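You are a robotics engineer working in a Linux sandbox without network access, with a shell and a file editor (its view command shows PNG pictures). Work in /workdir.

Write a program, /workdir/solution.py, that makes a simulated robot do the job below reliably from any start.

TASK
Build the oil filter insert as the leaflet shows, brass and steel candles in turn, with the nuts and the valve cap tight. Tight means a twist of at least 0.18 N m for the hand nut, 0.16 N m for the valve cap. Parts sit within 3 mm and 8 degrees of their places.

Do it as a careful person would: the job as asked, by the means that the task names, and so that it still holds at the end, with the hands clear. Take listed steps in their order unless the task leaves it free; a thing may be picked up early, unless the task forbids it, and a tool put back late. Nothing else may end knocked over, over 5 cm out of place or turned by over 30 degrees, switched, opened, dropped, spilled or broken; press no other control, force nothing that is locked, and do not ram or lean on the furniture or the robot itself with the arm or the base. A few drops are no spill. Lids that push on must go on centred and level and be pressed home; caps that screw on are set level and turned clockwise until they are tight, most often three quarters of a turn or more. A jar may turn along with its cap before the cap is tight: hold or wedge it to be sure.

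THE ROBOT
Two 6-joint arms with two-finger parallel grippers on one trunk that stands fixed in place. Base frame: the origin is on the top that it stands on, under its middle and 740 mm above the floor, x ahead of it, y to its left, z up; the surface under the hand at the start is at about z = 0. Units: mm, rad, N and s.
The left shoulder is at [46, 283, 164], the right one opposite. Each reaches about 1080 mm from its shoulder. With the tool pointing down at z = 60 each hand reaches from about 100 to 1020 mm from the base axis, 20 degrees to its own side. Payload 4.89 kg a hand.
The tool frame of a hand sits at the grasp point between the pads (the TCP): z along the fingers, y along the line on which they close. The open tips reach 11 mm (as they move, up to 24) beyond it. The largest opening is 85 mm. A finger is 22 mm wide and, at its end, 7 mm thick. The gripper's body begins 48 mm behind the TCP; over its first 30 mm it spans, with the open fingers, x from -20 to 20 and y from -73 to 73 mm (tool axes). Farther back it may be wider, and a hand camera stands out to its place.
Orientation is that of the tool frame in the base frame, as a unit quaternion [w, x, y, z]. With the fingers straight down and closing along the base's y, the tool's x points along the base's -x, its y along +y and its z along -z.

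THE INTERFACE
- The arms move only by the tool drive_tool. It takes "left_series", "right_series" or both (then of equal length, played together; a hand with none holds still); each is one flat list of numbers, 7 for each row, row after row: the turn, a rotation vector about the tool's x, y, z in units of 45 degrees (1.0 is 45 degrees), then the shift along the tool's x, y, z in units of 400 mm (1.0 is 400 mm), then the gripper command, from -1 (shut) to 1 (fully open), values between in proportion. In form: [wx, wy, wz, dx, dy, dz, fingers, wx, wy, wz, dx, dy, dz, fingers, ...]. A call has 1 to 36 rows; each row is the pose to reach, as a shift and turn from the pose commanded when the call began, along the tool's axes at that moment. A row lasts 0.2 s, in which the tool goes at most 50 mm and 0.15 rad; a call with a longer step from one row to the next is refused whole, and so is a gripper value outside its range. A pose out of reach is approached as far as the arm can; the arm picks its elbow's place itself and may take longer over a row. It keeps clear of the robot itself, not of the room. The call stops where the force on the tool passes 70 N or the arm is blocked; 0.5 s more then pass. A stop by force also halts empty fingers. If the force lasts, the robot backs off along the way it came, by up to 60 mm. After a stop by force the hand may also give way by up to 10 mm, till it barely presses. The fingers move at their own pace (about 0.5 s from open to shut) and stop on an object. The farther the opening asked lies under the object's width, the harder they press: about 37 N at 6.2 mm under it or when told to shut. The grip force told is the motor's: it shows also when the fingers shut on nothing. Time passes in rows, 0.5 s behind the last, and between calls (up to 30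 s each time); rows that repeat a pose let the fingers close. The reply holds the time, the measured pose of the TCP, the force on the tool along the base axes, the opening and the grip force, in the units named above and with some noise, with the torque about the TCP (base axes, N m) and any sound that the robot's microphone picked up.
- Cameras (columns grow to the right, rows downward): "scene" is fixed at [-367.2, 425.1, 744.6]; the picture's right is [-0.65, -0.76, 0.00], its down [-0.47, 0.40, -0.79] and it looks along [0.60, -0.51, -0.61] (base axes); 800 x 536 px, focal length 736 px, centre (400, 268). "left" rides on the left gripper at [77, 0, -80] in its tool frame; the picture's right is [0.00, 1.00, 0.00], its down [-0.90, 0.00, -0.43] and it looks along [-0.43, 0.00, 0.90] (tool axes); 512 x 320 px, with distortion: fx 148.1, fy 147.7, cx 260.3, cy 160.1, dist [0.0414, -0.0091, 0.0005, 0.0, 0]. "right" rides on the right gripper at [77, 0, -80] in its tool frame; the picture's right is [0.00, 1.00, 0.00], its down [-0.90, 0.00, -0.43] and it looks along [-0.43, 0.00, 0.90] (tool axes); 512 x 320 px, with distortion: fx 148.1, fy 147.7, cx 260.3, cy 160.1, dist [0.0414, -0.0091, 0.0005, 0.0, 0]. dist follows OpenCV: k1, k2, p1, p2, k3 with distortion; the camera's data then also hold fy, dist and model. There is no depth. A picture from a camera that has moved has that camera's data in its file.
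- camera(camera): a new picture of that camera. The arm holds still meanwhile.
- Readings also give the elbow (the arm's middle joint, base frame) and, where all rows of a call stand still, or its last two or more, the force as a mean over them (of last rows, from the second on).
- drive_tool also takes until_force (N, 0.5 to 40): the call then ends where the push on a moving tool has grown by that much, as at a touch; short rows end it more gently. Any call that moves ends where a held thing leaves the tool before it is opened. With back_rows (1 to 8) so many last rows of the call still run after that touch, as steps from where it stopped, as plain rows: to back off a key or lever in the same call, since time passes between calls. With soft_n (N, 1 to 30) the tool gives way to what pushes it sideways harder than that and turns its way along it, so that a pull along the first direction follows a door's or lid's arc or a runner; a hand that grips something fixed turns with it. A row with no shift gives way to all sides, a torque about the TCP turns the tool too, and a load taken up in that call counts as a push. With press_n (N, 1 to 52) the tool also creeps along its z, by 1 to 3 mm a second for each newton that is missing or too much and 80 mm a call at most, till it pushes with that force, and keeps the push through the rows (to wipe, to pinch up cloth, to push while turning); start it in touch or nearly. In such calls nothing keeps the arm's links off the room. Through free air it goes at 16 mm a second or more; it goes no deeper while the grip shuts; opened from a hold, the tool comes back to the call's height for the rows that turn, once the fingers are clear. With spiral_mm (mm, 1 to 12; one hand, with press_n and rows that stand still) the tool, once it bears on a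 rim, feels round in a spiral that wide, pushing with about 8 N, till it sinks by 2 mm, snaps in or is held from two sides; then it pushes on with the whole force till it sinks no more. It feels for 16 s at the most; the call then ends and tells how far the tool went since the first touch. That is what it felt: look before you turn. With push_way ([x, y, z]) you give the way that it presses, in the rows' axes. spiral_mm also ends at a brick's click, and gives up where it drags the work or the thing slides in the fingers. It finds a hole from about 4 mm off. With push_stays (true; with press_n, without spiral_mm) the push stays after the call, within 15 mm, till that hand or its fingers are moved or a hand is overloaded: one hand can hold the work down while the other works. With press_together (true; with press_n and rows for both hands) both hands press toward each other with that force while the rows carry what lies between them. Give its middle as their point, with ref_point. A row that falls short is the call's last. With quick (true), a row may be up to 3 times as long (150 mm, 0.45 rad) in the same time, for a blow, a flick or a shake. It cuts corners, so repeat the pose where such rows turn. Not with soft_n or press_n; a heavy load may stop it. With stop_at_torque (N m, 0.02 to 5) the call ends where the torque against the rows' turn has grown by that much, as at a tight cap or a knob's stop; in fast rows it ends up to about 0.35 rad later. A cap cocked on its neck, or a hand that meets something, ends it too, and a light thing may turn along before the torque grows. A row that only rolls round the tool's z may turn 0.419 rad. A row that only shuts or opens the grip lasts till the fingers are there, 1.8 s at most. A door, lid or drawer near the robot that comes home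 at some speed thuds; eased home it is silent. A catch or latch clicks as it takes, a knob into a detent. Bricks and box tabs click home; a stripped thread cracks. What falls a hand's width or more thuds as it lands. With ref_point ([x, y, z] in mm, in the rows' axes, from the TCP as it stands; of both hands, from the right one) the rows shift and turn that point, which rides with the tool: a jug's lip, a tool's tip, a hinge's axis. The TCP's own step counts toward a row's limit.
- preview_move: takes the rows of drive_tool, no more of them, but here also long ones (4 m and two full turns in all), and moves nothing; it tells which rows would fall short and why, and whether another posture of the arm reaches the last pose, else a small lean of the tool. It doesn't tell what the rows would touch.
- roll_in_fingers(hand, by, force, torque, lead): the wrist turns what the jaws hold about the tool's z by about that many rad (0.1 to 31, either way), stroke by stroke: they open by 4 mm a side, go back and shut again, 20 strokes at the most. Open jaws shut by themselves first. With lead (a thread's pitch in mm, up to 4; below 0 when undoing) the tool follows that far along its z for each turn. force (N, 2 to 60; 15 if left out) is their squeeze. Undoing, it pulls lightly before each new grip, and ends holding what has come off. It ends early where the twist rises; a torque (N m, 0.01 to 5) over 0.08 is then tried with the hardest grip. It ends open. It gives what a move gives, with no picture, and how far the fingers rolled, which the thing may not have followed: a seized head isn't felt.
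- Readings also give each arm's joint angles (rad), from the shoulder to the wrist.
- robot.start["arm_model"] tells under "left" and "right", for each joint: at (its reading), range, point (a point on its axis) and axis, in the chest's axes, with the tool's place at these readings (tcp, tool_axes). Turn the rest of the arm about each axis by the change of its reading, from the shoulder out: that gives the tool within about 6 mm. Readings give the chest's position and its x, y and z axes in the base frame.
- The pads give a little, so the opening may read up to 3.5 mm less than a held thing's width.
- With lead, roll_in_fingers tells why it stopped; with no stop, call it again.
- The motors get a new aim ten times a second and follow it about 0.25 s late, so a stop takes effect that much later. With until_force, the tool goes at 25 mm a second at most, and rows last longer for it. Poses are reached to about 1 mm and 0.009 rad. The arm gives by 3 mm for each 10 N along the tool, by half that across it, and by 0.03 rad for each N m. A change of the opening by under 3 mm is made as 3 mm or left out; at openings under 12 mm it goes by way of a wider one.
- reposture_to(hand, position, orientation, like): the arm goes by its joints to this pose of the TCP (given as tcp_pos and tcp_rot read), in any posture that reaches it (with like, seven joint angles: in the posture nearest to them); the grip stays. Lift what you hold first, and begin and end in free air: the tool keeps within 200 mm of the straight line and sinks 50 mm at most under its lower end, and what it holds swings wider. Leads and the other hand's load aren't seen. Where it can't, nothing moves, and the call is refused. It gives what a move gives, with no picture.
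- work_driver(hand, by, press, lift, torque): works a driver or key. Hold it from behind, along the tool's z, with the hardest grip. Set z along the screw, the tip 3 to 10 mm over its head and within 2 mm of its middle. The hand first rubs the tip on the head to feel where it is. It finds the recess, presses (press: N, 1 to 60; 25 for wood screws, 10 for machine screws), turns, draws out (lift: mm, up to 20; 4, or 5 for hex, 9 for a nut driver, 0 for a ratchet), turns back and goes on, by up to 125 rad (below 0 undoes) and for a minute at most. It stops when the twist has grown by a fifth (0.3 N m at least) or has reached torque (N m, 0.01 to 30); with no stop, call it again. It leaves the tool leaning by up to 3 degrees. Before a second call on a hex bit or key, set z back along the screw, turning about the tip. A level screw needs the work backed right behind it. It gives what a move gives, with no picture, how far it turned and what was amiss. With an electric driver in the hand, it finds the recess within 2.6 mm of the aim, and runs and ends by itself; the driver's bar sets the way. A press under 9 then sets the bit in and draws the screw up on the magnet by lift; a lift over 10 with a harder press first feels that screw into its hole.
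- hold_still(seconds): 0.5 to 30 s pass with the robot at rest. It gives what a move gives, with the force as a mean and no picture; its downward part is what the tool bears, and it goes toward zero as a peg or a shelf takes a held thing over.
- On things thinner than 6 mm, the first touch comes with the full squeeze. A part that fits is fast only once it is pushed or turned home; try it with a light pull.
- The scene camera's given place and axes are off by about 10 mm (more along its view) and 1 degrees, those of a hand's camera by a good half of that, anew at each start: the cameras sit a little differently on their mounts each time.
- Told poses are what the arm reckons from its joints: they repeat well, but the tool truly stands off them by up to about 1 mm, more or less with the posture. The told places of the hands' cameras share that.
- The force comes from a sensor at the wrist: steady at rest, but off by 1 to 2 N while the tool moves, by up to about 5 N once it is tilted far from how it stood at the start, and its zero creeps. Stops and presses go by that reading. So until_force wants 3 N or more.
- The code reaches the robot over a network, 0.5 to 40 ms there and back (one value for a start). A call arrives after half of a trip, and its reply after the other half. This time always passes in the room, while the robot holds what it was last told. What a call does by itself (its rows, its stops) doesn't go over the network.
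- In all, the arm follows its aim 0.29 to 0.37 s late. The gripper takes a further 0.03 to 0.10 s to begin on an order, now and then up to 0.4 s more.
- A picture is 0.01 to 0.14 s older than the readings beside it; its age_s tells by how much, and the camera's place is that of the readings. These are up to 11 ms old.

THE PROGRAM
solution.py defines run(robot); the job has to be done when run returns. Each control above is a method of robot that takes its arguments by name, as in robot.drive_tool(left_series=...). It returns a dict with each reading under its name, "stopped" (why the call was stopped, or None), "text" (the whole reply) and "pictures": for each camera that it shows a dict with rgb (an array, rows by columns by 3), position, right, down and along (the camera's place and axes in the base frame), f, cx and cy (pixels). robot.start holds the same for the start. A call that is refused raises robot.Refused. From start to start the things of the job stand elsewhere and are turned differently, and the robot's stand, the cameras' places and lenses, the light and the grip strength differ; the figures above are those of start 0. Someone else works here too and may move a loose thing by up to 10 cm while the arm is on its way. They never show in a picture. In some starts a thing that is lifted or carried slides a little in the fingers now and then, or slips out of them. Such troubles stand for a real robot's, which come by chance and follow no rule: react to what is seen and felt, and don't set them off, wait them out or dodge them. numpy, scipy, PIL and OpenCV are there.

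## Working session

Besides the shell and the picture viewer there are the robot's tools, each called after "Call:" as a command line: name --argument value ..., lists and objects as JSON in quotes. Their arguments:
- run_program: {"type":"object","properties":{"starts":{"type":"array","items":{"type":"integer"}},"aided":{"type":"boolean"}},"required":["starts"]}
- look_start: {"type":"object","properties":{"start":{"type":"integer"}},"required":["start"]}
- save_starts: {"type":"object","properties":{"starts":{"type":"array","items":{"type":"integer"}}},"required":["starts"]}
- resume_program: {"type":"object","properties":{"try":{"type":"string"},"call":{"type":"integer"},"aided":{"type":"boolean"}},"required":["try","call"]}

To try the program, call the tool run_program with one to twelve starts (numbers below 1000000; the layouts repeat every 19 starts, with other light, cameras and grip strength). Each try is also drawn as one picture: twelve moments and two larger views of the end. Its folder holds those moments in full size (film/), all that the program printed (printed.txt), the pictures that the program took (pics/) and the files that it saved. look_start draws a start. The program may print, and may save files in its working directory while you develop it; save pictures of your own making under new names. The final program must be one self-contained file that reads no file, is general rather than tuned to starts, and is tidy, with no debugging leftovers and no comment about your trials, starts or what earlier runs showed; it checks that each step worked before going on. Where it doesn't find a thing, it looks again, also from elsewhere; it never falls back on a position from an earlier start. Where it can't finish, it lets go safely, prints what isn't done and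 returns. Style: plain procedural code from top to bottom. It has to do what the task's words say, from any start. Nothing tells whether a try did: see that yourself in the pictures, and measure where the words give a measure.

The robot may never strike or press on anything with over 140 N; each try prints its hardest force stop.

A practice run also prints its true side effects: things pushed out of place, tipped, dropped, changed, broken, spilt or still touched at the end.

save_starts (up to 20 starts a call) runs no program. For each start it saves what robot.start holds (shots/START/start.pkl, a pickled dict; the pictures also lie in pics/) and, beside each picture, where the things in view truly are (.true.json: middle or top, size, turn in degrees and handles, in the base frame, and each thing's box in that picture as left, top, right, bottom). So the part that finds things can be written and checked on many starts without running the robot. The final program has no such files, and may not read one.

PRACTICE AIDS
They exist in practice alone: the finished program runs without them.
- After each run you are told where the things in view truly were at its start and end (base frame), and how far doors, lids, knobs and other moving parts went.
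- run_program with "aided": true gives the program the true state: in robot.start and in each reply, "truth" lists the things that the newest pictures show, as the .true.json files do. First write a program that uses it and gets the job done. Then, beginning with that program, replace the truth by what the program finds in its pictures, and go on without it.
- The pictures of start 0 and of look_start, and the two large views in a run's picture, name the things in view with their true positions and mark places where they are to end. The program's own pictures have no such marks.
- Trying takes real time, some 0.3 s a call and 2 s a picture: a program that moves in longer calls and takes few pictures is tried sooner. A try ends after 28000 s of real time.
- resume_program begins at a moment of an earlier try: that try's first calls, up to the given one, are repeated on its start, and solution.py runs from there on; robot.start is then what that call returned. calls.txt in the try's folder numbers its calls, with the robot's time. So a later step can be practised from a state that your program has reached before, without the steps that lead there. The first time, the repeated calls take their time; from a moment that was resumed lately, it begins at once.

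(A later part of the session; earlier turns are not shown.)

```bash
cd /workdir && ls src dev && wc -l src/*.py && cat dev/sum.sh dev/lg.sh build.sh && cat src/10_head.py src/20_camera.py src/30_base.py
```

```text
dev:
cal.pkl
common0.py
fit.py
geo.py
helpers.py
lg.sh
m1.py
off.py
parts.pkl
rv.py
sc0.png
sc1.png
sc2.png
sc3.png
sc4.png
shots11.py
sum.sh
survey_collect.py
t1.py
t2.py
t_cal.py
t_det.py
t_det2.py
t_edges.py
t_held.py
t_lie.py
t_room.py
t_sur.py
tail.py
truth.py
v1.png
v2.png
x.py
x1.npy

src:
10_head.py
20_camera.py
30_base.py
40_parts.py
50_motion.py
60_survey.py
70_pick.py
80_place.py
90_run.py
  107 src/10_head.py
  222 src/20_camera.py
   60 src/30_base.py
  176 src/40_parts.py
  298 src/50_motion.py
  140 src/60_survey.py
  162 src/70_pick.py
  302 src/80_place.py
   44 src/90_run.py
 1511 total
#!/bin/bash
# dev/sum.sh RUN : trouble lines of all starts of a run
for d in /workdir/runs/$1_start*; do b=$(basename $d); echo "--- $b: $(grep -c 'checkpoint cp[0-9]' $d/log.txt) steps, $(tail -2 $d/log.txt | head -1 | cut -c1-60)"; /workdir/dev/lg.sh $b | grep -E "FAILED|NO PLACING|GONE|FILTER|CRASH|DROPPED|SLID|FALLEN|UNSEATED|missing \{'|EXTRA \{'(s|h)" | sed -e 's/^\(\[[0-9]*\] found\).*missing/\1 ... missing/' | cut -c1-${W:-130} | head -${N:-8}; done
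#!/bin/bash
# dev/lg.sh RUN [from-call] : compact log
sed -e 's/stopped in row \([0-9]*\) (\(left\|right\) hand): /r\1 /; s/; the commanded pose[^[]*/ /; s/the force on the tool changed by as much as was asked/TOUCH/; s/it sank and bears again, or is held from two sides/SANK/; s/  */ /g' $(ls -d /workdir/runs/$1 /workdir/runs/$1_* 2>/dev/null | head -1)/log.txt | grep -vE "EXTRA \{'(taken|every row|head pan|row|stopped in)" | awk -v n=${2:-0} -v m=${3:-99999} '{k=substr($1,2)+0} k>=n && k<=m' | cut -c1-${W:-200}
#!/bin/bash
# ./build.sh [dev tail files...]  -> solution.py
cd /workdir; cat src/[0-9]*.py "$@" > solution.py
"""Build the lube oil filter insert of the leaflet with two arms, guided by the hand cameras and by touch.

Lengths are in mm, forces in N and yaws in degrees, all in the base frame unless a name says otherwise.
"""
from functools import lru_cache
from itertools import product

import cv2
import numpy as np
from scipy.optimize import least_squares
from scipy.spatial.transform import Rotation

SIDE = {"left": 1.0, "right": -1.0}
OTHER = {"left": "right", "right": "left"}

# A hand camera's told place and its right, down and along axes in the tool frame.
CAMERA_AT = np.array([77.0, 0.0, -80.0])
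CAMERA_AXES = Rotation.from_euler("zy", (90, -25.5), degrees=True).as_matrix()

# The filter's base and top plate.
RIM, DECK, RING, STUD_TOP = 76.0, 22.0, 56.0, 127.0
PLATE, STUD_HOLE, TIP_HOLE = 6.2, 4.65, 6.25
TABLE = np.array([350.0, 0.0]), np.array([330.0, 620.0])    # the middle and half the size of what is searched
TINT = np.array([-0.11, 0.0, 0.16])     # the table's red, green and blue over its green, as logarithms
SURE = 0.40         # a sighting has to score this much
RAISING = 55        # the hand's lean as it takes a lying part in order to stand it up
SAFE = 150.0        # nothing of the job stands higher than this

# The loose parts: how many there are, the outer radius, the full height, the height of the top face, how far the
# fingers reach down over that face, and the height at which the part rests. "rings" are the circles on the face.
# "edges" are all circles that show: height, radius, and whether the near half (1), the far half (-1) or all (0).
# "mouth" is the height of the part's foot where it meets its socket or stud, "seat" where it is home, and "deep"
# how far the fingers can push it where that is less: to the start of its thread, or till they touch the neck.
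CANDLE = dict(count=3, radius=11.0, height=100.0, face=89.5, grip=20.0, rest=0.0, mouth=22.0, seat=10.0, rings=(10.9,),
              edges=((1, 10.6, 1), (13.4, 11, 1), (85, 11, 1), (90.2, 10.5, -1), (90.7, 5, 1)))
KINDS = {
    "plate": dict(count=1, radius=76.0, height=34.0, face=6.0, grip=-2.5, rest=0.0, mouth=127.0, seat=100.0,
                  rings=(76.2,), edges=((PLATE, 76.1, 0), (34, 8.45, 0))),
    "magnet": dict(count=1, radius=13.0, height=70.0, face=70.0, grip=22.0, rest=0.0, mouth=22.0, seat=10.0,
                   rings=(12.7,), edges=((1.5, 13, 1), (69, 12.7, 0))),
    "brass candle": CANDLE,
    "steel candle": CANDLE,
    "spacer": dict(count=3, radius=9.0, height=78.0, face=78.0, grip=22.0, rest=0.0, mouth=127.0, seat=22.0,
                   rings=(8.8, 4.3), edges=((1, 8.9, 1), (78, 8.9, -1), (77.7, 4.5, 0))),
    "washer": dict(count=3, radius=11.0, height=4.0, face=4.0, grip=5.0, rest=14.0, mouth=127.0, seat=106.0,
                   deep=107.5, rings=(11.0, 4.2), edges=((1.5, 11, 1), (3.3, 10.9, -1), (3.2, 4.8, 0))),
    "nut": dict(count=3, radius=13.0, height=14.0, face=14.0, grip=11.0, rest=0.0, mouth=127.0, seat=110.0,
                deep=118.0, pitch=1.25, turns=6, tight=0.18, rings=(12.7, 4.1), edges=((0, 13, 1), (14, 12.8, 0), (13.6, 4, 0))),
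    "poppet": dict(count=1, radius=8.0, height=16.0, face=16.0, grip=7.0, rest=0.0, mouth=134.0, seat=106.0,
                   deep=125.0, rings=(8.0,), edges=((2, 8, 1), (16, 8, 0))),
    "spring": dict(count=1, radius=8.0, height=20.0, face=20.0, grip=8.0, rest=0.0, mouth=134.0, seat=122.0,
                   rings=(7.8, 4.8), edges=((1.5, 8, 1), (20, 7.8, -1), (20.8, 5, 0))),
    "cap": dict(count=1, radius=16.8, height=24.0, face=24.0, grip=16.0, rest=0.0, mouth=142.0, seat=120.0,
                deep=127.0, pitch=1.5, turns=3, tight=0.16, rings=(16.0,), edges=((0, 16.8, 1), (23.5, 16.3, -1))),
}

# The leaflet's order. The angles count anticlockwise from a stud; None is the middle.
STEPS = [("magnet", None)]
for part_kind, first in (("brass candle", 40), ("steel candle", 80), ("spacer", 0)):
    STEPS += [(part_kind, first + 120 * k) for k in range(3)]
STEPS += [("plate", None)] + [(part_kind, 120 * k) for part_kind in ("washer", "nut") for k in range(3)]
STEPS += [("poppet", None), ("spring", None), ("cap", None)]

now = {}            # the newest readings
aim = {}            # each hand's commanded place, axes, yaw and opening
# Till they are seen, the table's right edge counts as near and the leaflet as wide as the table.
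job = {"base": None, "loose": [], "built": [], "rack": [], "failed": [], "hand": None, "shunned": None, "held": None,
       "sweeps": 0, "edge": -515.0, "leaflet": (np.array([510.0, 0.0]), 0, 999)}
calibration = {hand: np.zeros(6) for hand in SIDE}   # each camera's offset from its told pose: mm and 0.01 rad
camera_gaps = {hand: [] for hand in SIDE}
camera_casts = {hand: [] for hand in SIDE}


def ramp(value, low, high):
    """0 at low, 1 at high and beyond."""
    return np.clip((value - low) / (high - low), 0, 1)


def heading(degrees):
    return np.array([np.cos(np.radians(degrees)), np.sin(np.radians(degrees))])


def upright(yaw):
    """Tool axes with the fingers straight down; the camera looks along the yaw."""
    cos, sin = heading(yaw)
    return np.array([[-cos, -sin, 0], [-sin, cos, 0], [0, 0, -1.0]])


def tool_pose(hand):
    w, x, y, z = now[hand + "_tcp_rot"]
    return np.array(now[hand + "_tcp_pos"], float), Rotation.from_quat([x, y, z, w]).as_matrix()


def fingertip(width):
    """How far the tips reach beyond the TCP at an opening."""
    return np.interp(width, (0, 17, 25, 34, 51, 70, 85), (24.3, 24.1, 23.7, 23.0, 20.7, 16.2, 10.8))


def gripper_boxes(width):
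    """The pads, finger links and palm as convex bodies: their corners in the tool frame."""
    tip, half = fingertip(width), width / 2
    levels = [((tip, 11, half, half + 7.5), (tip - 38, 11, half, half + 9)),
              ((tip - 20, 7, half + 5, half + 9), (tip - 45, 9, half + 2, half + 22)),
              ((tip - 38, 14, half - 1, half + 16), (-48, 20, 0.3 * half + 10, 0.3 * half + 60)),
              ((-48, 20, 0, 0.3 * half + 60), (-70, 20, 0, 0.3 * half + 60))]
    return [np.array([(sx * depth, side * y, z) for z, depth, *ys in level for y in ys for sx in (-1, 1)])
            for level in levels for side in (-1, 1)]

# ---------------------------------------------------------------- pictures

def make_view(hand, picture, width):
    """Turn a hand camera's picture into a view: told pose, lens, and the pixels that the gripper leaves free."""
    u, _, vt = np.linalg.svd(np.array([picture["right"], picture["down"], picture["along"]], float).T)
    tool_axes = u @ vt @ CAMERA_AXES.T
    # The camera's told place and the tool's readings differ by a steady millimetre or so; keep to the readings.
    if len(camera_gaps[hand]) < 12:
        camera_gaps[hand].append(picture["position"] - tool_axes @ CAMERA_AT - tool_pose(hand)[0])
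    place = picture["position"] - np.median(camera_gaps[hand], 0)
    view = {"hand": hand, "told": (place, u @ vt), "tool": (place - tool_axes @ CAMERA_AT, tool_axes), "width": width,
            "lens": (picture["f"], picture.get("fy", picture["f"]), picture["cx"], picture["cy"]),
            "dist": picture.get("dist", [0] * 5)}
    mask_gripper(view, picture["rgb"].shape[:2])
    develop(view, picture["rgb"].astype(np.float32))
    return view


def develop(view, rgb):
    """Give a view its colours, balanced on the table in the camera's first pictures, and its tones for finding edges."""
    casts = camera_casts[view["hand"]]
    if len(casts) < 7:
        spots = np.insert(make_grid((330, 0), (180, 400), 8).reshape(-1, 2), 2, 0, axis=1)
        pixels = project(view, spots)
        colours = np.log(sample(rgb, pixels)[sample(view["free"], pixels) > 0.99] + 8)
        if len(colours) > 100:
            casts.append(np.median(colours - colours[:, 1:2], 0))
    gain = TINT - np.median(casts or [TINT], 0)
    balanced = (cv2.GaussianBlur(rgb, (0, 0), 0.6) + 8) * np.exp(gain - gain.min()) - 8
    view["rgb"] = balanced.clip(0, 255).round().astype(np.uint8)
    view["tone"] = cv2.GaussianBlur(16 * np.sqrt(rgb + 10), (0, 0), 0.5)


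def mask_gripper(view, size):
    free = np.zeros(size, np.uint8)
    free[3:-3, 3:-3] = 1
    place, axes = view["tool"]
    for box in gripper_boxes(view["width"]):
        corners = project(view, place + box @ axes.T)
        cv2.fillConvexPoly(free, cv2.convexHull(np.clip(corners, -2000, 2000).round().astype(np.int32)), 0)
    view["free"] = cv2.erode(free, np.ones((3, 3), np.uint8)).astype(np.float32)


def eye(view):
    """The camera's true place and axes: the told ones, corrected by the calibration."""
    place, axes = view["told"]
    shift = view.get("trial", calibration[view["hand"]])
    return place + axes @ shift[:3], axes @ cv2.Rodrigues(shift[3:] / 100)[0]


def project(view, points):
    place, axes = eye(view)
    q = (points - place) @ axes
    depth = np.maximum(q[..., 2], 1.0)
    x, y = q[..., 0] / depth, q[..., 1] / depth
    k1, k2, p1, p2, k3 = view["dist"]
    fx, fy, cx, cy = view["lens"]
    r2 = np.minimum(x * x + y * y, 4.5)
    gain = 1 + r2 * (k1 + r2 * (k2 + r2 * k3))
    return np.stack([fx * (x * gain + 2 * p1 * x * y + p2 * (r2 + 2 * x * x)) + cx,
                     fy * (y * gain + p1 * (r2 + 2 * y * y) + 2 * p2 * x * y) + cy], -1)


def sample(image, pixels, how=cv2.INTER_LINEAR):
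    """Image values at a list or a grid of pixels; zero outside the image."""
    grid = np.clip(pixels, -99, 9999).astype(np.float32)
    if grid.ndim == 2:
        return cv2.remap(image, grid[:, None], None, how)[:, 0]
    return cv2.remap(image, grid, None, how)


def colour_shares(rgb):
    """How red, yellow, wooden, green and blue each pixel is, from 0 to 1, and how light, as a logarithm."""
    r, g, b = (np.log(rgb[..., k].astype(np.float32) + 8) for k in range(3))
    return {"red": ramp(r - g, 0.4, 0.7), "yellow": ramp(g - b, 0.2, 0.5) * ramp(r - g, -0.1, 0.05),
            "wood": ramp(g - b, 0.1, 0.22) * ramp(g - b, 0.65, 0.5) * ramp(r - g, 0.04, 0.13) * ramp(r - g, 0.45, 0.35),
            "green": ramp(np.minimum(g - r, g - b), 0.04, 0.14), "blue": ramp(b - r, 0.08, 0.24) * ramp(b - g, 0.02, 0.1),
            "light": (r + g) / 2 - 4.5}


# ---------------------------------------------------------------- fitting outlines to edges

def circle(centre, radius, count, axes=np.eye(3)):
    """Points of a circle and their tangents, side by side in one array."""
    angle = np.arange(count) * 2 * np.pi / count
    cos, sin = np.cos(angle)[:, None], np.sin(angle)[:, None]
    return np.hstack([centre + radius * (cos * axes[:, 0] + sin * axes[:, 1]), cos * axes[:, 1] - sin * axes[:, 0]])


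def hidden(points, place, solids):
    """Which points lie behind one of the upright cylinders (x, y, radius, foot, top), seen from a place."""
    behind = np.zeros(len(points), bool)
    ray = place - points
    for x, y, radius, foot, top in solids:
        first = np.maximum((foot - points[:, 2]) / ray[:, 2], 0)
        last = (top - points[:, 2]) / ray[:, 2]
        start = points[:, :2] - (x, y)
        nearest = np.clip(-(start * ray[:, :2]).sum(1) / (ray[:, :2] ** 2).sum(1).clip(1e-9), first, last)
        behind |= (last > first) & (np.hypot(*(start + nearest[:, None] * ray[:, :2]).T) < radius)
    return behind


def find_edges(view, pixels, normals, reach):
    """For each pixel: how far along its normal the best edge lies, and how strong that edge is."""
    steps = np.arange(-reach - 0.75, reach + 0.76, 0.25)
    line = pixels[:, None] + steps[:, None] * normals[:, None]
    aside = 0.8 * normals[:, None, ::-1] * (-1, 1)
    strips = [sample(view["tone"], line + k * aside, cv2.INTER_CUBIC) for k in (-1, 0, 1)]
    tone = sum(strips) / 3
    slope = np.linalg.norm(tone[:, 4:] - tone[:, :-4], axis=2)
    steps = steps[2:-2]
    rows = np.arange(len(pixels))
    best = np.argmax(slope[:, 1:-1] * np.exp(-0.5 * (steps[1:-1] / reach) ** 2), 1) + 1
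    before, peak, after = slope[rows, best - 1], slope[rows, best], slope[rows, best + 1]
    offset = steps[best] + 0.25 * np.clip(0.5 * (before - after) / np.minimum(before - 2 * peak + after, -1e-6), -1, 1)
    across = np.linalg.norm(strips[2][rows, best + 2] - strips[0][rows, best + 2], axis=1) / 1.6
    return offset, peak - across


def fit(views, outline, start, spread, reaches=(3, 2, 1.5, 1.2), solids=()):
    """Move the numbers in start until outline(numbers, view) lies on the edges in the views.

    outline gives points with tangents and a weight for each; spread says how far each number may be off.
    Returns the numbers and the share of the visible outline that found its edge.
    """
    start, spread = np.array(start, float), np.array(spread, float)
    numbers = start.copy()
    loose = np.nonzero(spread)[0]
    stiffness = np.diag((0.5 / spread[loose]) ** 2)
    support = 0.0
    for reach in reaches:
        slopes, offsets, strengths, weights = [], [], [], []
        for view in views:
            line, weight = outline(numbers, view)
            pixels = project(view, line[:, :3])
            tangents = project(view, line[:, :3] + 0.1 * line[:, 3:]) - pixels
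            normals = tangents[:, ::-1] * (-1, 1) / np.linalg.norm(tangents, axis=1, keepdims=True).clip(1e-9)
            weight = weight * (sample(view["free"], pixels) > 0.99) * ~hidden(line[:, :3], eye(view)[0], solids)
            offset, strength = find_edges(view, pixels, normals, reach)
            columns = []
            for k in loose:
                moved = outline(numbers + 0.01 * np.eye(len(numbers))[k], view)[0]
                columns.append(((project(view, moved[:, :3]) - pixels) * normals).sum(1) / 0.01)
            slopes.append(np.stack(columns, 1))
            offsets.append(offset)
            strengths.append(strength)
            weights.append(weight)
        slope, offset, strength, weight = map(np.concatenate, (slopes, offsets, strengths, weights))
        step = np.zeros(len(loose))
        for k in range(8):
            trust = weight * ramp(strength, 2, 14) / (1 + ((offset - slope @ step) / (reach * max(0.2, 0.6 - 0.1 * k))) ** 2)
            step = np.linalg.solve(slope.T @ (slope * trust[:, None]) + stiffness,
                                   slope.T @ (trust * offset) + stiffness @ (start - numbers)[loose])
        numbers[loose] += step
        support = (weight * ramp(strength, 1.5, 5.5) * (abs(offset - slope @ step) < 0.6)).sum() / max(weight.sum(), 12)
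    return numbers, support


# ---------------------------------------------------------------- top-down maps

def make_grid(middle, half, cell):
    xs, ys = (np.arange(m - h, m + h + 0.01, cell) for m, h in zip(middle, np.broadcast_to(half, 2)))
    return np.stack(np.meshgrid(xs, ys, indexing="ij"), -1)


def level_maps(views, grid, height):
    """Lay the views on the level plane at this height and average them.

    Only what truly lies at this height agrees between views. Gives the edge directions (as cosine and sine
    of twice their angle), the colour shares and how well each cell is seen.
    """
    cell = grid[1, 0, 0] - grid[0, 0, 0]
    names = ("cos", "sin", "red", "yellow", "wood", "green", "blue", "light")
    total = {name: np.zeros(grid.shape[:2], np.float32) for name in names}
    seen = np.zeros(grid.shape[:2], np.float32)
    for view in views:
        place = eye(view)[0]
        inside = [np.nonzero(abs(axis - at) < 1.5 * (place[2] - height))[0]
                  for axis, at in ((grid[:, 0, 0], place[0]), (grid[0, :, 1], place[1]))]
        if min(map(len, inside)) < 5:
            continue
        window = tuple(slice(index[0], index[-1] + 1) for index in inside)
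        points = np.dstack([grid[window], np.full(grid[window].shape[:2], height)]).astype(np.float32)
        pixels = project(view, points)
        distance = np.linalg.norm(points - place, axis=2)
        weight = (sample(view["free"], pixels) > 0.99) * (200 / distance) ** 2 * ((place[2] - height) / distance) ** 2
        tone = sample(view["tone"], pixels, cv2.INTER_CUBIC)
        dx, dy = cv2.Scharr(tone, -1, 0, 1) / 32, cv2.Scharr(tone, -1, 1, 0) / 32
        xx, yy, xy = (dx * dx).sum(2), (dy * dy).sum(2), (dx * dy).sum(2)
        scale = weight / (xx + yy + (7 * cell * view["lens"][0] / distance) ** 2)
        total["cos"][window] += (xx - yy) * scale
        total["sin"][window] += 2 * xy * scale
        for name, share in colour_shares(sample(view["rgb"], pixels)).items():
            total[name][window] += share * weight
        seen[window] += weight
    maps = {name: value / (seen + 0.01) for name, value in total.items()}
    maps["seen"], maps["cell"] = seen, cell
    return maps


def ring_score(maps, radius):
    """For each cell: how well a circle of this radius round it lies on edges."""
    half = int(radius / maps["cell"]) + 3
    x, y = np.mgrid[-half:half + 1, -half:half + 1] * maps["cell"]
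    ring = np.exp(-0.5 * ((np.hypot(x, y) - radius) / (0.6 * maps["cell"])) ** 2)
    twice = 2 * np.arctan2(y, x)
    return sum(cv2.filter2D(maps[name], -1, (ring * wave(twice) / ring.sum()).astype(np.float32),
                            borderType=cv2.BORDER_CONSTANT) for name, wave in (("cos", np.cos), ("sin", np.sin)))


def band_mean(maps, name, inner, outer):
    """For each cell: the mean of a map between two radii round it."""
    half = int(outer / maps["cell"]) + 1
    radius = np.hypot(*np.mgrid[-half:half + 1, -half:half + 1]) * maps["cell"]
    band = ((radius >= inner) & (radius <= outer)).astype(np.float32)
    return cv2.filter2D(maps[name], -1, band / band.sum(), borderType=cv2.BORDER_REPLICATE)


def best_cell(score, grid):
    index = np.unravel_index(np.argmax(score), score.shape)
    return grid[index], float(score[index])

# ---------------------------------------------------------------- the base and the cameras' calibration

def on_ring(pose, degrees):
    """The place on the ring of studs and sockets that lies so far round from the first stud."""
    return pose[:2] + RING * heading(pose[2] + degrees)


def base_outline(pose, view=None):
    """The base's rim, socket rims and stud tops; pose is x, y and the yaw of a stud."""
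    rings = [circle(np.r_[pose[:2], DECK], RIM, 100), circle(np.r_[pose[:2], DECK], 13.4, 24)]
    for degrees in range(0, 360, 40):
        if degrees % 120:
            rings.append(circle(np.r_[on_ring(pose, degrees), DECK], 11.25, 24))
        else:
            rings.append(circle(np.r_[on_ring(pose, degrees), STUD_TOP], 2.85, 14))
    line = np.vstack(rings)
    return line, np.ones(len(line))


def pattern_yaw(score, grid, middle, radius, places):
    """The yaw, from 0 to 120, at which holes at these angles on a ring round the middle score best."""
    yaws = np.arange(0, 120, 1.0)
    spots = middle + radius * np.moveaxis(heading(yaws[:, None] + places), 0, -1)
    cells = (spots - grid[0, 0]) / (grid[1, 0, 0] - grid[0, 0, 0])
    return yaws, sample(score, cells[..., ::-1]).mean(1)


def spot_base(views, middle, half):
    """The empty base's pose within a window of the table, and how well it fits."""
    grid = make_grid(middle, np.add(half, RIM + 5), 1.5)
    maps = level_maps(views, grid, DECK)
    place, _ = best_cell(ring_score(maps, RIM) + 2 * band_mean(maps, "green", 0, RIM), grid)
    yaws, score = pattern_yaw(ring_score(maps, 11.25), grid, place, RING, np.array([40, 80, 160, 200, 280, 320]))
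    return fit(views, base_outline, np.r_[place, yaws[np.argmax(score)]], (9, 9, 9), (4, 3, 2, 1.5))


def calibrate(views, rough):
    """Find a hand camera's true mounting from views of the base at several yaws and heights."""
    hand = views[0]["hand"]

    def outline(numbers, view):
        view["trial"] = numbers[3:]
        return base_outline(numbers[:3])

    singles = [spot_base([view], rough, 40)[0] for view in views]
    for pose in singles:
        pose[2] = singles[0][2] + (pose[2] - singles[0][2] + 60) % 120 - 60
    spots = [project(view, base_outline(pose)[0][:, :3]) for view, pose in zip(views, singles)]

    def misses(numbers):
        gaps = [project(view, outline(numbers, view)[0][:, :3]) - spot for view, spot in zip(views, spots)]
        return np.r_[np.ravel(gaps), numbers[3:] * (1, 1, 1, 6, 6, 6)]

    numbers = least_squares(misses, np.r_[np.median(singles, 0), calibration[hand]], loss="soft_l1").x
    numbers, support = fit(views, outline, numbers, (9, 9, 9, 9, 9, 9, 2, 2, 2), (4, 3, 2, 2, 1.5, 1.2, 1.2))
    calibration[hand] = numbers[3:]
    for view in views:
        del view["trial"]
    return numbers[:3], support
```

```bash
cd /workdir && cat src/40_parts.py src/50_motion.py
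```

```text
# ---------------------------------------------------------------- finding the loose parts

def part_outline(kind, foot, axes, view):
    """The edges of a round part whose foot is here and whose axis is the third of the axes."""
    shape, axis = KINDS[kind], axes[:, 2]
    toward = axes.T @ (eye(view)[0] - foot)
    away, bearing = np.hypot(*toward[:2]), np.arctan2(toward[1], toward[0])
    aslant = away > 2 * shape["radius"]
    lines, weights = [], []
    for height, radius, side in shape["edges"]:
        count = int(14 + 1.6 * radius)
        facing = np.cos(np.arange(count) * 2 * np.pi / count - bearing)
        lines.append(circle(foot + height * axis, radius, count, axes))
        if toward[2] > height + 0.3 * away:
            weights.append((side * facing >= 0.3 * abs(side)) * (1.0 if height > 2 else 0.5) * (aslant or side < 1))
        else:
            weights.append((facing >= 0.3) * float(radius > shape["radius"] - 1))
    heights = np.arange(3, shape["face"] - 2, 3.0)[:, None]
    flank = np.arccos(shape["radius"] / max(away, shape["radius"]))
    for angle in (bearing - flank, bearing + flank):
        rim = foot + shape["radius"] * axes[:, :2] @ (np.cos(angle), np.sin(angle))
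        lines.append(np.hstack([rim + heights * axis, np.tile(axis, (len(heights), 1))]))
        weights.append(np.full(len(heights), 0.7 * aslant))
    return np.vstack(lines), np.concatenate(weights)


def plate_outline(foot, axes, view=None):
    """The top plate's rim, its nine holes and the mouth of its neck; the first axis points to a stud hole."""
    face = foot + PLATE * axes[:, 2]
    lines = [circle(face, RIM, 100, axes), circle(foot + KINDS["plate"]["height"] * axes[:, 2], 8.45, 24, axes)]
    for degrees in range(0, 360, 40):
        lines.append(circle(face + RING * axes[:, :2] @ heading(degrees), TIP_HOLE if degrees % 120 else STUD_HOLE, 16, axes))
    line = np.vstack(lines)
    return line, np.ones(len(line))


def spun(yaw):
    return Rotation.from_euler("z", yaw, degrees=True).as_matrix()


def loose_part(kind, place, rest, way=None):
    """A part that rests at this place and height. If it lies on its side, way is the yaw from its foot to its top."""
    return {"kind": kind, "place": place, "rest": rest, "way": way}


def part_pose(part):
    """A loose part's foot and axes."""
    shape, spot = KINDS[part["kind"]], np.r_[part["place"], part["rest"]]
    if part["way"] is None:
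        return spot, np.eye(3)
    axes = spun(part["way"])[:, ::-1] * (-1, 1, 1)
    return spot + (0, 0, shape["radius"]) - shape["face"] / 2 * axes[:, 2], axes


def fit_loose(views, part, solids=(), reaches=(2.5, 2, 1.5, 1.2)):
    """The part as the views show it near where it is thought to be, and the support of its outline."""
    def moved(change):
        return {**part, "place": part["place"] + change[:2], "way": None if part["way"] is None else part["way"] + change[2]}

    change, support = fit(views, lambda change, view: part_outline(part["kind"], *part_pose(moved(change)), view),
                          np.zeros(3), (5, 5, 8 * (part["way"] is not None)), reaches, solids)
    return moved(change), support


def nearest_views(views, place):
    """The few views that show this spot of the table best."""
    def distance(view):
        spot = np.r_[place, 20]
        return np.linalg.norm(eye(view)[0] - spot) + 999 * (1 - sample(view["free"], project(view, spot[None]))[0])

    return sorted(views, key=distance)[:5]


def standing_maps(level, kind, rest):
    """For each cell: how well the edges, and how well the colours, suit a part of this kind standing there.

    level gives the top-down maps for a height.
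    """
    shape = KINDS[kind]
    radius, face = shape["radius"], level(shape["face"] + rest)
    edges = np.mean([ring_score(face, r) for r in shape["rings"]], 0).clip(0)
    inner = shape["rings"][1] + 1.5 if shape["rings"][1:] else 0
    top = {name: band_mean(face, name, inner, radius - 1.5) for name in ("red", "yellow", "green", "blue", "light")}
    contrast = top["light"] - band_mean(level(0), "light", radius + 6, radius + 20)
    grey = ramp(top["red"] + top["yellow"] + top["green"], 0.7, 0.3)
    colours = ramp(top["blue"], 0.9, 0.5)
    if kind != "plate":
        colours *= ramp(band_mean(level(0), "blue", radius + 6, radius + 20), 0.05, 0.25)
    if kind == "brass candle":
        colours *= ramp(band_mean(level(45), "yellow", 0, 7), 0.2, 0.6) * ramp(band_mean(level(75), "yellow", 0, 7), 0.05, 0.2)
    elif kind == "steel candle":
        body = [band_mean(level(45), name, 0, 7) for name in ("red", "yellow", "green", "blue")]
        colours *= grey * ramp(sum(body[:3]), 0.5, 0.2) * ramp(body[3], 1.0, 0.7)
    elif kind == "magnet":
        body = band_mean(level(30), "light", 0, 9) - band_mean(level(0), "light", 25, 45)
        colours *= grey * ramp(np.minimum(body, contrast), -0.05, -0.3)
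    elif kind == "spacer":
        colours *= ramp(top["red"], 0.1, 0.5) * ramp(band_mean(level(45), "red", 0, 6), 0.1, 0.5)
    elif kind == "spring":
        beside = np.maximum(band_mean(face, "yellow", radius + 3, radius + 7), band_mean(level(45), "yellow", 0, 7))
        colours *= ramp(top["yellow"], 0.25, 0.65) * ramp(beside, 0.9, 0.45)
    elif kind == "cap":
        colours *= ramp(top["yellow"] + 0.4 * ramp(contrast, 0.3, 0.7), 0.4, 0.7)
    elif kind == "washer":
        colours *= ramp(band_mean(face, "wood", 13, 24), 0.02, 0.09) * ramp(top["yellow"] + top["green"], 0.8, 0.4) if rest else grey
    elif kind == "nut":
        colours *= grey * ramp(top["light"] - band_mean(face, "light", 0, 2.5), 0.0, 0.2) * ramp(contrast, -0.7, -0.4)
    elif kind == "poppet":
        solid = band_mean(face, "light", 0, 3) - band_mean(face, "light", 10, 12)
        colours *= grey * ramp(solid, 0.1, 0.45) * ramp(contrast, 0.1, 0.45)
    else:
        colours *= grey
    return edges, colours


def lying_maps(level, kind):
    """For each cell: how well the edges and the colours suit a part of this kind lying there, and along which yaw."""
    shape, maps = KINDS[kind], level(KINDS[kind]["radius"])
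    spots = make_grid((0, 0), 51, maps["cell"])
    edges, ways = np.zeros((2, *maps["seen"].shape))
    for way in range(0, 180, 5):
        along, aside = abs(spots @ heading(way)) - shape["face"] / 2, abs(spots @ heading(way + 90)) - 1.05 * shape["radius"]
        flanks, ends = np.exp(-0.5 * (aside / 1.3) ** 2) * (along < 0), np.exp(-0.5 * (along / 2) ** 2) * (aside < 0)
        pattern = (0.4 * ends / ends.sum() - 0.7 * flanks / flanks.sum()).astype(np.float32)
        score = cv2.filter2D(np.dstack([maps["cos"], maps["sin"]]) @ heading(2 * way), -1, pattern, borderType=cv2.BORDER_CONSTANT)
        edges, ways = np.maximum(edges, score), np.where(score > edges, way, ways)
    body = {name: band_mean(maps, name, 0, shape["radius"] - 2) for name in ("red", "yellow", "green", "blue", "wood")}
    own = {"brass candle": body["yellow"], "spring": body["yellow"], "cap": body["yellow"], "spacer": body["red"]}
    colours = ramp(own[kind], 0.2, 0.5) if kind in own else ramp(body["red"] + body["yellow"] + body["green"] + body["wood"], 0.7, 0.3)
    return edges, colours * ramp(body["blue"], 0.9, 0.5) * ramp(band_mean(level(0), "blue", 20, 50), 0.1, 0.4), ways


def sight(views, grid, allowed, wanted, taken):
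    """The likeliest spots for each wanted kind, standing or fallen, as parts with a score."""
    level = lru_cache(5)(lambda height: level_maps(views, grid, height))
    for kind, count in wanted.items():
        shape = KINDS[kind]
        options = [(rest, *standing_maps(level, kind, rest), None) for rest in {shape["rest"], 0.0}]
        if kind not in ("plate", "washer"):
            options.append((0.0, *lying_maps(level, kind)))
        for rest, edges, colours, ways in options:
            score = edges * colours * allowed
            for x, y, radius, _, _ in taken + job["rack"] * (rest == 0):
                score[np.hypot(grid[..., 0] - x, grid[..., 1] - y) < radius + shape["radius"] - 4] = 0
            for _ in range(count + 2):
                cell = np.unravel_index(np.argmax(score), score.shape)
                if score[cell] < 0.1:
                    break
                for way in [None] if ways is None else [ways[cell], ways[cell] + 180]:
                    part, support = fit_loose(nearest_views(views, grid[cell]), loose_part(kind, grid[cell], rest, way), taken,
                                              (2, 1.5, 1.2) if way is None else (4, 3, 2, 1.5, 1.2))
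                    doubt = 0.8 if way is not None and shape["face"] < 30 else 1.0
                    yield part, doubt * np.sqrt(score[cell] * colours[cell] * support)
                score[np.linalg.norm(grid - grid[cell], axis=2) < 20] = 0


def overlap(part, other):
    return any(np.hypot(a[0] - b[0], a[1] - b[1]) < a[2] + b[2] - 5 for a in part_solids(part) for b in part_solids(other))


def detect(views, middle, half, wanted, taken):
    """Find parts in a window of the table: wanted gives how many of each kind, taken lists solids to skip.

    The likeliest sighting claims its spot first.
    """
    grid, found = make_grid(middle, np.add(half, 45), 1.5), []
    free = room_gaps(np.insert(grid.reshape(-1, 2), 2, 0, axis=1)).reshape(grid.shape[:2]) > 5
    allowed = (abs(grid - middle) <= half).all(2) & free & (abs(grid[..., 1] - job["edge"] - 610) < 580)
    sightings = sight(views, grid, allowed, wanted, taken)
    for part, score in sorted(sightings, key=lambda sighting: (sighting[0]["kind"] != "plate", -sighting[1])):
        enough = sum(other["kind"] == part["kind"] for other in found) >= wanted[part["kind"]]
        if score > SURE and not enough and not any(overlap(part, other) for other in found):
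            log("   found", part["kind"], part["place"], part["rest"], part["way"], score)
            found.append(part)
    return found

# ---------------------------------------------------------------- moving
# A pose is x, y, z of the TCP, then yaw, pitch and roll; with no pitch and roll the fingers point straight down.

def pose_at(place, z, yaw, pitch=0.0, roll=0.0):
    return np.array([place[0], place[1], z, yaw, pitch, roll], float)


def pose_axes(pose):
    return upright(pose[3]) @ Rotation.from_rotvec([pose[5], pose[4], 0], degrees=True).as_matrix()


def pose_of(place, axes, near_yaw):
    """The pose with this place and these axes whose yaw is nearest to the one given."""
    down = np.array([0, 0, -1.0])
    level = Rotation.align_vectors([down], [axes[:, 2]])[0].as_matrix() @ axes
    yaw = near_yaw + (np.degrees(np.arctan2(-level[1, 0], -level[0, 0])) - near_yaw + 180) % 360 - 180
    roll, pitch, _ = Rotation.from_matrix(upright(yaw).T @ axes).as_rotvec(degrees=True)
    return np.r_[place, yaw, pitch, roll]


def shoulder(hand):
    return np.array([60.0, 420.0 * SIDE[hand]])


def arm_yaw(hand, place):
    """The yaw at which the last joint is in the middle of its range, with the hand over this place."""
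    dx, dy = place[:2] - shoulder(hand)
    return np.degrees(np.arctan2(dy, dx) + SIDE[hand] * np.arcsin(min(1.0, 133 / np.hypot(dx, dy))))


def adopt_readings(hand):
    """Take the measured pose as the commanded one, as the robot does after a stop."""
    place, axes = tool_pose(hand)
    joints = now[hand + "_joint angles"]
    aim[hand].update(place=place, axes=axes, pose=pose_of(place, axes, SIDE[hand] * np.degrees(joints[6] - joints[0])))


def rows_for(hand, poses):
    rows, turn = [], np.zeros(3)
    for pose in poses:
        # Past half a turn, the rotation vector keeps growing instead of flipping over.
        short = Rotation.from_matrix(aim[hand]["axes"].T @ pose_axes(pose)).as_rotvec()
        turn = min(short, short * (1 - 2 * np.pi / max(np.linalg.norm(short), 1e-6)),
                   key=lambda option: np.linalg.norm(option - turn))
        shift = aim[hand]["axes"].T @ (pose[:3] - aim[hand]["place"]) / 400
        rows += [*turn / (np.pi / 4), *shift, aim[hand]["width"] / 42.6 - 1]
    return {hand + "_series": [float(value) for value in rows]}


def between(start, waypoints, step, turn):
    """Poses along the waypoints, at most so many mm and degrees apart."""
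    poses = []
    for end in waypoints:
        count = int(np.ceil(max(np.linalg.norm((end - start)[:3]) / step, np.linalg.norm((end - start)[3:]) / turn, 0.5)))
        poses += [start + (end - start) * (k + 1) / count for k in range(count)]
        start = end
    return poses


def move(robot, hand, *waypoints, step=42.0, **options):
    """Drive a hand through the waypoints. True if it got there with nothing stopping it."""
    poses = between(aim[hand]["pose"], waypoints, step, 7.5)
    poses.append(poses[-1])
    while poses:
        count = 36
        while abs(np.array(poses[:count])[:, 3] - aim[hand]["pose"][3]).max() > 170:
            count -= 1
        batch, poses = poses[:count], poses[count:]
        reply = robot.drive_tool(**rows_for(hand, batch), **options)
        now.update(reply)
        end = batch[-1]
        place, axes = tool_pose(hand)
        error = Rotation.from_matrix(pose_axes(end).T @ axes).as_rotvec()
        if reply["stopped"] or np.linalg.norm(place - end[:3]) > 6 or np.linalg.norm(error) > 0.04:
            log("stop", hand, end, place, reply["stopped"], now[hand + "_wrist_force"])
            adopt_readings(hand)
            return False
        # The arm lands a little off its aim each time; the readings slowly correct the belief about that aim.
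        trust = 0.3 if np.linalg.norm(end[:3] - aim[hand]["pose"][:3]) > 10 and not poses and not options else 0.0
        aim[hand].update(pose=end, place=end[:3] + trust * (place - end[:3]),
                         axes=pose_axes(end) @ Rotation.from_rotvec(trust * error).as_matrix())
    return True


def shifted(hand, dx=0.0, dy=0.0, dz=0.0):
    return aim[hand]["pose"] + (dx, dy, dz, 0, 0, 0)


def set_fingers(robot, hand, width):
    """Open or shut the fingers on the spot; gives the opening that they came to."""
    aim[hand]["width"] = float(np.clip(width, 0, 85.2))
    now.update(robot.drive_tool(**{hand + "_series": [0, 0, 0, 0, 0, 0, aim[hand]["width"] / 42.6 - 1]}))
    return now[hand + "_width"]


def hang(hand):
    """How far the fingers, or what they hold, may reach under the TCP."""
    return max(25.0, np.linalg.norm(job["held"]["foot"])) + 8 if job["held"] and hand == job["hand"] else 25.0


def at_height(pose, z):
    return np.r_[pose[:2], z, pose[3:]]


def route(hand, pose, extra=0.0):
    """Waypoints to a pose by way of a height that clears the work and stays under the parked hand."""
    start = aim[hand]["pose"]
    first, last = (at_height(end, np.clip(end[2], SAFE + hang(hand) + extra, 300)) for end in (start, pose))
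    # The hand crosses over and turns well in front of the leaflet, and swings round the arm's own column.
    near, far = (np.r_[min(end[0], 520), end[1:]] for end in (first, last))
    way = [first, near, far, last, pose]
    line = far[:2] - near[:2]
    share = np.clip((shoulder(hand) - near[:2]) @ line / max(line @ line, 1), 0, 1)
    middle = near + share * (far - near)
    away = middle[:2] - shoulder(hand)
    if 0 < share < 1 and np.linalg.norm(away) < 300:
        middle[:2] = shoulder(hand) + away * 300 / np.linalg.norm(away)
        way.insert(2, middle)
    return [point for k, point in enumerate(way) if np.abs(point - ([start] + way)[k]).max() > 0.01] or [pose]


def reachable(robot, hand, waypoints):
    """Whether the arm can follow the waypoints, and keeps off the room and the other arm with all that it carries."""
    hull, solids = gripper_points(aim[hand]["width"]), robot_solids(hand)
    if job["held"] and hand == job["hand"]:
        hull = np.vstack([hull, circle(job["held"]["foot"], KINDS[job["held"]["kind"]]["radius"], 24, job["held"]["axes"])[:, :3]])
    if any(clearance(hand, pose, hull, solids) < -1 for pose in between(waypoints[0], waypoints, 30, 15)[1:]):
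        log("  no room on the way", hand, waypoints[-1])
        return False
    try:
        poses = between(aim[hand]["pose"], waypoints, 150, 30)
        return "fall short" not in robot.preview_move(**rows_for(hand, poses))["text"]
    except robot.Refused:
        return False


def rise(robot, hand):
    """Go straight up out of the work, slowly at first."""
    top = at_height(aim[hand]["pose"], SAFE + hang(hand) + 5)
    if top[2] > aim[hand]["pose"][2]:
        move(robot, hand, shifted(hand, dz=min(25, top[2] - aim[hand]["pose"][2])), step=10)
        move(robot, hand, top)


def park_pose(hand):
    """High over the table, with the upper arm upright and its housing turned away from the work."""
    return pose_at((411, 222 * SIDE[hand]), 620, 0)


def park(robot, hand):
    return any(move(robot, hand, *route(hand, park_pose(hand), extra)) for extra in (35, 100))


def take_turn(robot, hand):
    """Make this the working hand; the other one gets out of its way."""
    if job["hand"] not in (None, hand):
        park(robot, job["hand"])
    job["hand"] = hand


def look(robot, hand):
    return make_view(hand, robot.camera(camera=hand)["pictures"][hand], now[hand + "_width"])


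# ---------------------------------------------------------------- what stands in the way

def built_place(kind, degrees):
    return job["base"][:2] if degrees is None else on_ring(job["base"], degrees)


def filter_solids():
    """The base and what is built on it, as upright cylinders (x, y, radius, foot, top)."""
    solids = [(*job["base"][:2], RIM - 1, 0, DECK - 1)]
    solids += [(*on_ring(job["base"], degrees), 4, DECK, STUD_TOP - 1) for degrees in (0, 120, 240)]
    for kind, degrees in job["built"]:
        place, seat = built_place(kind, degrees), KINDS[kind]["seat"]
        solids.append((*place, KINDS[kind]["radius"] - 0.5, seat, seat + KINDS[kind]["face"] - 1))
        if kind == "plate" or "candle" in kind:
            solids.append((*place, 12 if kind == "plate" else 3, seat, seat + KINDS[kind]["height"] - 1))
    return solids


def held_pose(tool):
    """The held part's foot and axes in the base frame."""
    return tool[0] + tool[1] @ job["held"]["foot"], tool[1] @ job["held"]["axes"]


def held_solids(view):
    if job["held"] is None:
        return []
    shape, foot = KINDS[job["held"]["kind"]], held_pose(view["tool"])[0]
    return [(*foot[:2], shape["radius"] + 1.5, foot[2], foot[2] + shape["face"])]


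def part_solids(part):
    shape, rest = KINDS[part["kind"]], part["rest"]
    if part["way"] is None:
        return [(*part["place"], shape["radius"], rest, rest + shape["face"]),
                (*part["place"], 14 if part["kind"] == "plate" else 4, rest, rest + shape["height"])]
    foot, axes = part_pose(part)
    return [(*(foot + along * axes[:, 2])[:2], shape["radius"] + 1, rest, rest + 2 * shape["radius"])
            for along in np.arange(5, shape["height"], 7)]


def loose_solids(but=None):
    return [solid for part in job["loose"] if part is not but for solid in part_solids(part)]


def robot_solids(hand):
    """The camera mast, and the column, shoulder and upper arm of the arm that is parked while this hand works."""
    other = OTHER[hand]
    inward = heading(arm_yaw(other, park_pose(other)) - 90 * SIDE[other])
    return [(0, 0, 50, 0, 70), (45, 0, 35, 0, 115), (-20, 0, 30, 0, 600), (*shoulder(other), 78, 0, 30),
            *[(*(shoulder(other) + offset * inward), 62, 0, 650) for offset in (0, 80, 155)]]


def all_solids(hand, but=None):
    return filter_solids() + loose_solids(but) + job["rack"] + robot_solids(hand)


def gripper_points(width):
    """Points about 7 mm apart all over the gripper, its camera and the wrist, in the tool frame."""
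    bodies, points = gripper_boxes(width), []
    for x, y, z in (((45, 105), (-25, 25), (-66, -110)), ((-38, 38), (-55, 55), (-70, -130)), ((-40, 40), (-40, 40), (-130, -230))):
        bodies.append(np.array([(a, b, c) for c in z for b in y for a in x]))
    for body in bodies:
        corners = body.reshape(2, 2, 2, 3)
        shares = [np.linspace(0, 1, 2 + int(np.linalg.norm(np.diff(corners, axis=k), axis=3).max() / 7)) for k in range(3)]
        block = np.einsum("ia,jb,kc,ijkd->abcd", *[np.array([1 - share, share]) for share in shares], corners)
        skin = np.ones(block.shape[:3], bool)
        skin[1:-1, 1:-1, 1:-1] = False
        points.append(block[skin])
    return np.vstack(points)


def arm_balls(hand, pose):
    """The elbow and the two ends of the wrist at this pose, as balls (x, y, z, radius)."""
    back = -pose_axes(pose)[:, 2]
    wrist = pose[:3] + 242 * back
    yaw = arm_yaw(hand, wrist)
    ahead, left = np.r_[heading(yaw), 0], np.r_[heading(yaw + 90), 0]
    link = np.cross(left, back) / np.linalg.norm(np.cross(left, back))
    root = np.r_[shoulder(hand), 164]
    out, up = (wrist - 100 * link - root) @ ahead, (wrist - 100 * link - root)[2]
    span = np.hypot(out, up)
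    slope = np.arctan2(up, out) + np.arccos(np.clip((425 ** 2 + span ** 2 - 392 ** 2) / (2 * 425 * span), -1, 1))
    elbow = root + 425 * (np.cos(slope) * ahead + (0, 0, np.sin(slope))) - 27 * SIDE[hand] * left
    return np.array([(*elbow, 57), (*(root + out * ahead + (0, 0, up) + 13 * SIDE[hand] * left), 43), (*(wrist + 10 * link), 42)])


def room_gaps(points):
    """How far each point is from the wall on the right and its two ribs, the post behind the table, and the leaflet."""
    x, y, z = points.T
    ribs = [np.hypot(np.maximum(abs(x - at) - 28, 0), np.maximum(y - job["edge"], 0)) for at in (-246, 515)]
    foot, yaw, half = job["leaflet"]
    behind, aside = ((points[:, :2] - foot) @ heading(yaw + turn) for turn in (0, 90))
    leaflet = np.max([abs(aside) - half, 0.47 * z - 0.88 * behind, z - 270], 0)
    return np.min([y - job["edge"] + 68, *ribs, 668 - x, leaflet], 0)


def clearance(hand, pose, hull, solids):
    """The least gap between the arm with this hull, at this pose and on the way down to it, and the things round it."""
    balls = np.vstack([np.insert(pose[:3] + hull @ pose_axes(pose).T, 3, 0, axis=1), arm_balls(hand, pose)])
    x, y, z, size = balls.T
    gap = min((z - size)[np.r_[hull[:, 2] < -40, [True] * 3]].min() - 4, (room_gaps(balls[:, :3]) - size).min() - 5)
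    for at_x, at_y, radius, _, top in solids:
        gap = min(gap, (np.maximum(np.sqrt((x - at_x) ** 2 + (y - at_y) ** 2) - radius, z - top) - size).min())
    return gap


def map_room(views):
    """Find the table's right edge, where the wall begins, and the foot of the leaflet, which is 420 mm wide."""
    grid = make_grid((480, -150), (280, 650), 4.0)
    table = level_maps(views, grid, 0.0)["blue"]
    ys = grid[0, :, 1]
    job["edge"] = min(job["edge"], max(ys[(table[grid[:, 0, 0] < 460].mean(0) < 0.15) & (ys < -400)], default=ys[0]) + 4)
    spots, sightings = make_grid((0, 0), (40, 248), 4.0), []
    for yaw in range(-8, 9):
        behind, aside = spots @ heading(yaw), abs(spots @ heading(yaw + 90))
        pattern = (abs(behind) < 30) * (aside < 240) * np.where((behind > 0) & (aside < 210), -1, 1)
        score = cv2.filter2D(table, -1, pattern.astype(np.float32)) * (abs(grid[..., 0] - 540) < 90)
        sightings.append((*best_cell(score, grid), yaw))
    foot, _, yaw = max(sightings, key=lambda sighting: sighting[1])
    job["leaflet"] = (foot, yaw, 212)
    log("room", job["edge"], job["leaflet"])


def map_rack():
    """The rack is a rail under the washers with a cross foot at each end."""
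    places = np.array([part["place"] for part in job["loose"] if part["rest"] == KINDS["washer"]["rest"]])
    if len(places) == 3:
        middle = places.mean(0)
        along = np.linalg.svd(places - middle)[2][0]
        across = along[::-1] * (-1, 1)
        spots = [middle + k * along for k in range(-84, 85, 6)]
        spots += [middle + end * along + k * across for end in (-88, 88) for k in range(-24, 25, 8)]
        job["rack"] = [(*spot, 6.5, 0, 14) for spot in spots]
```

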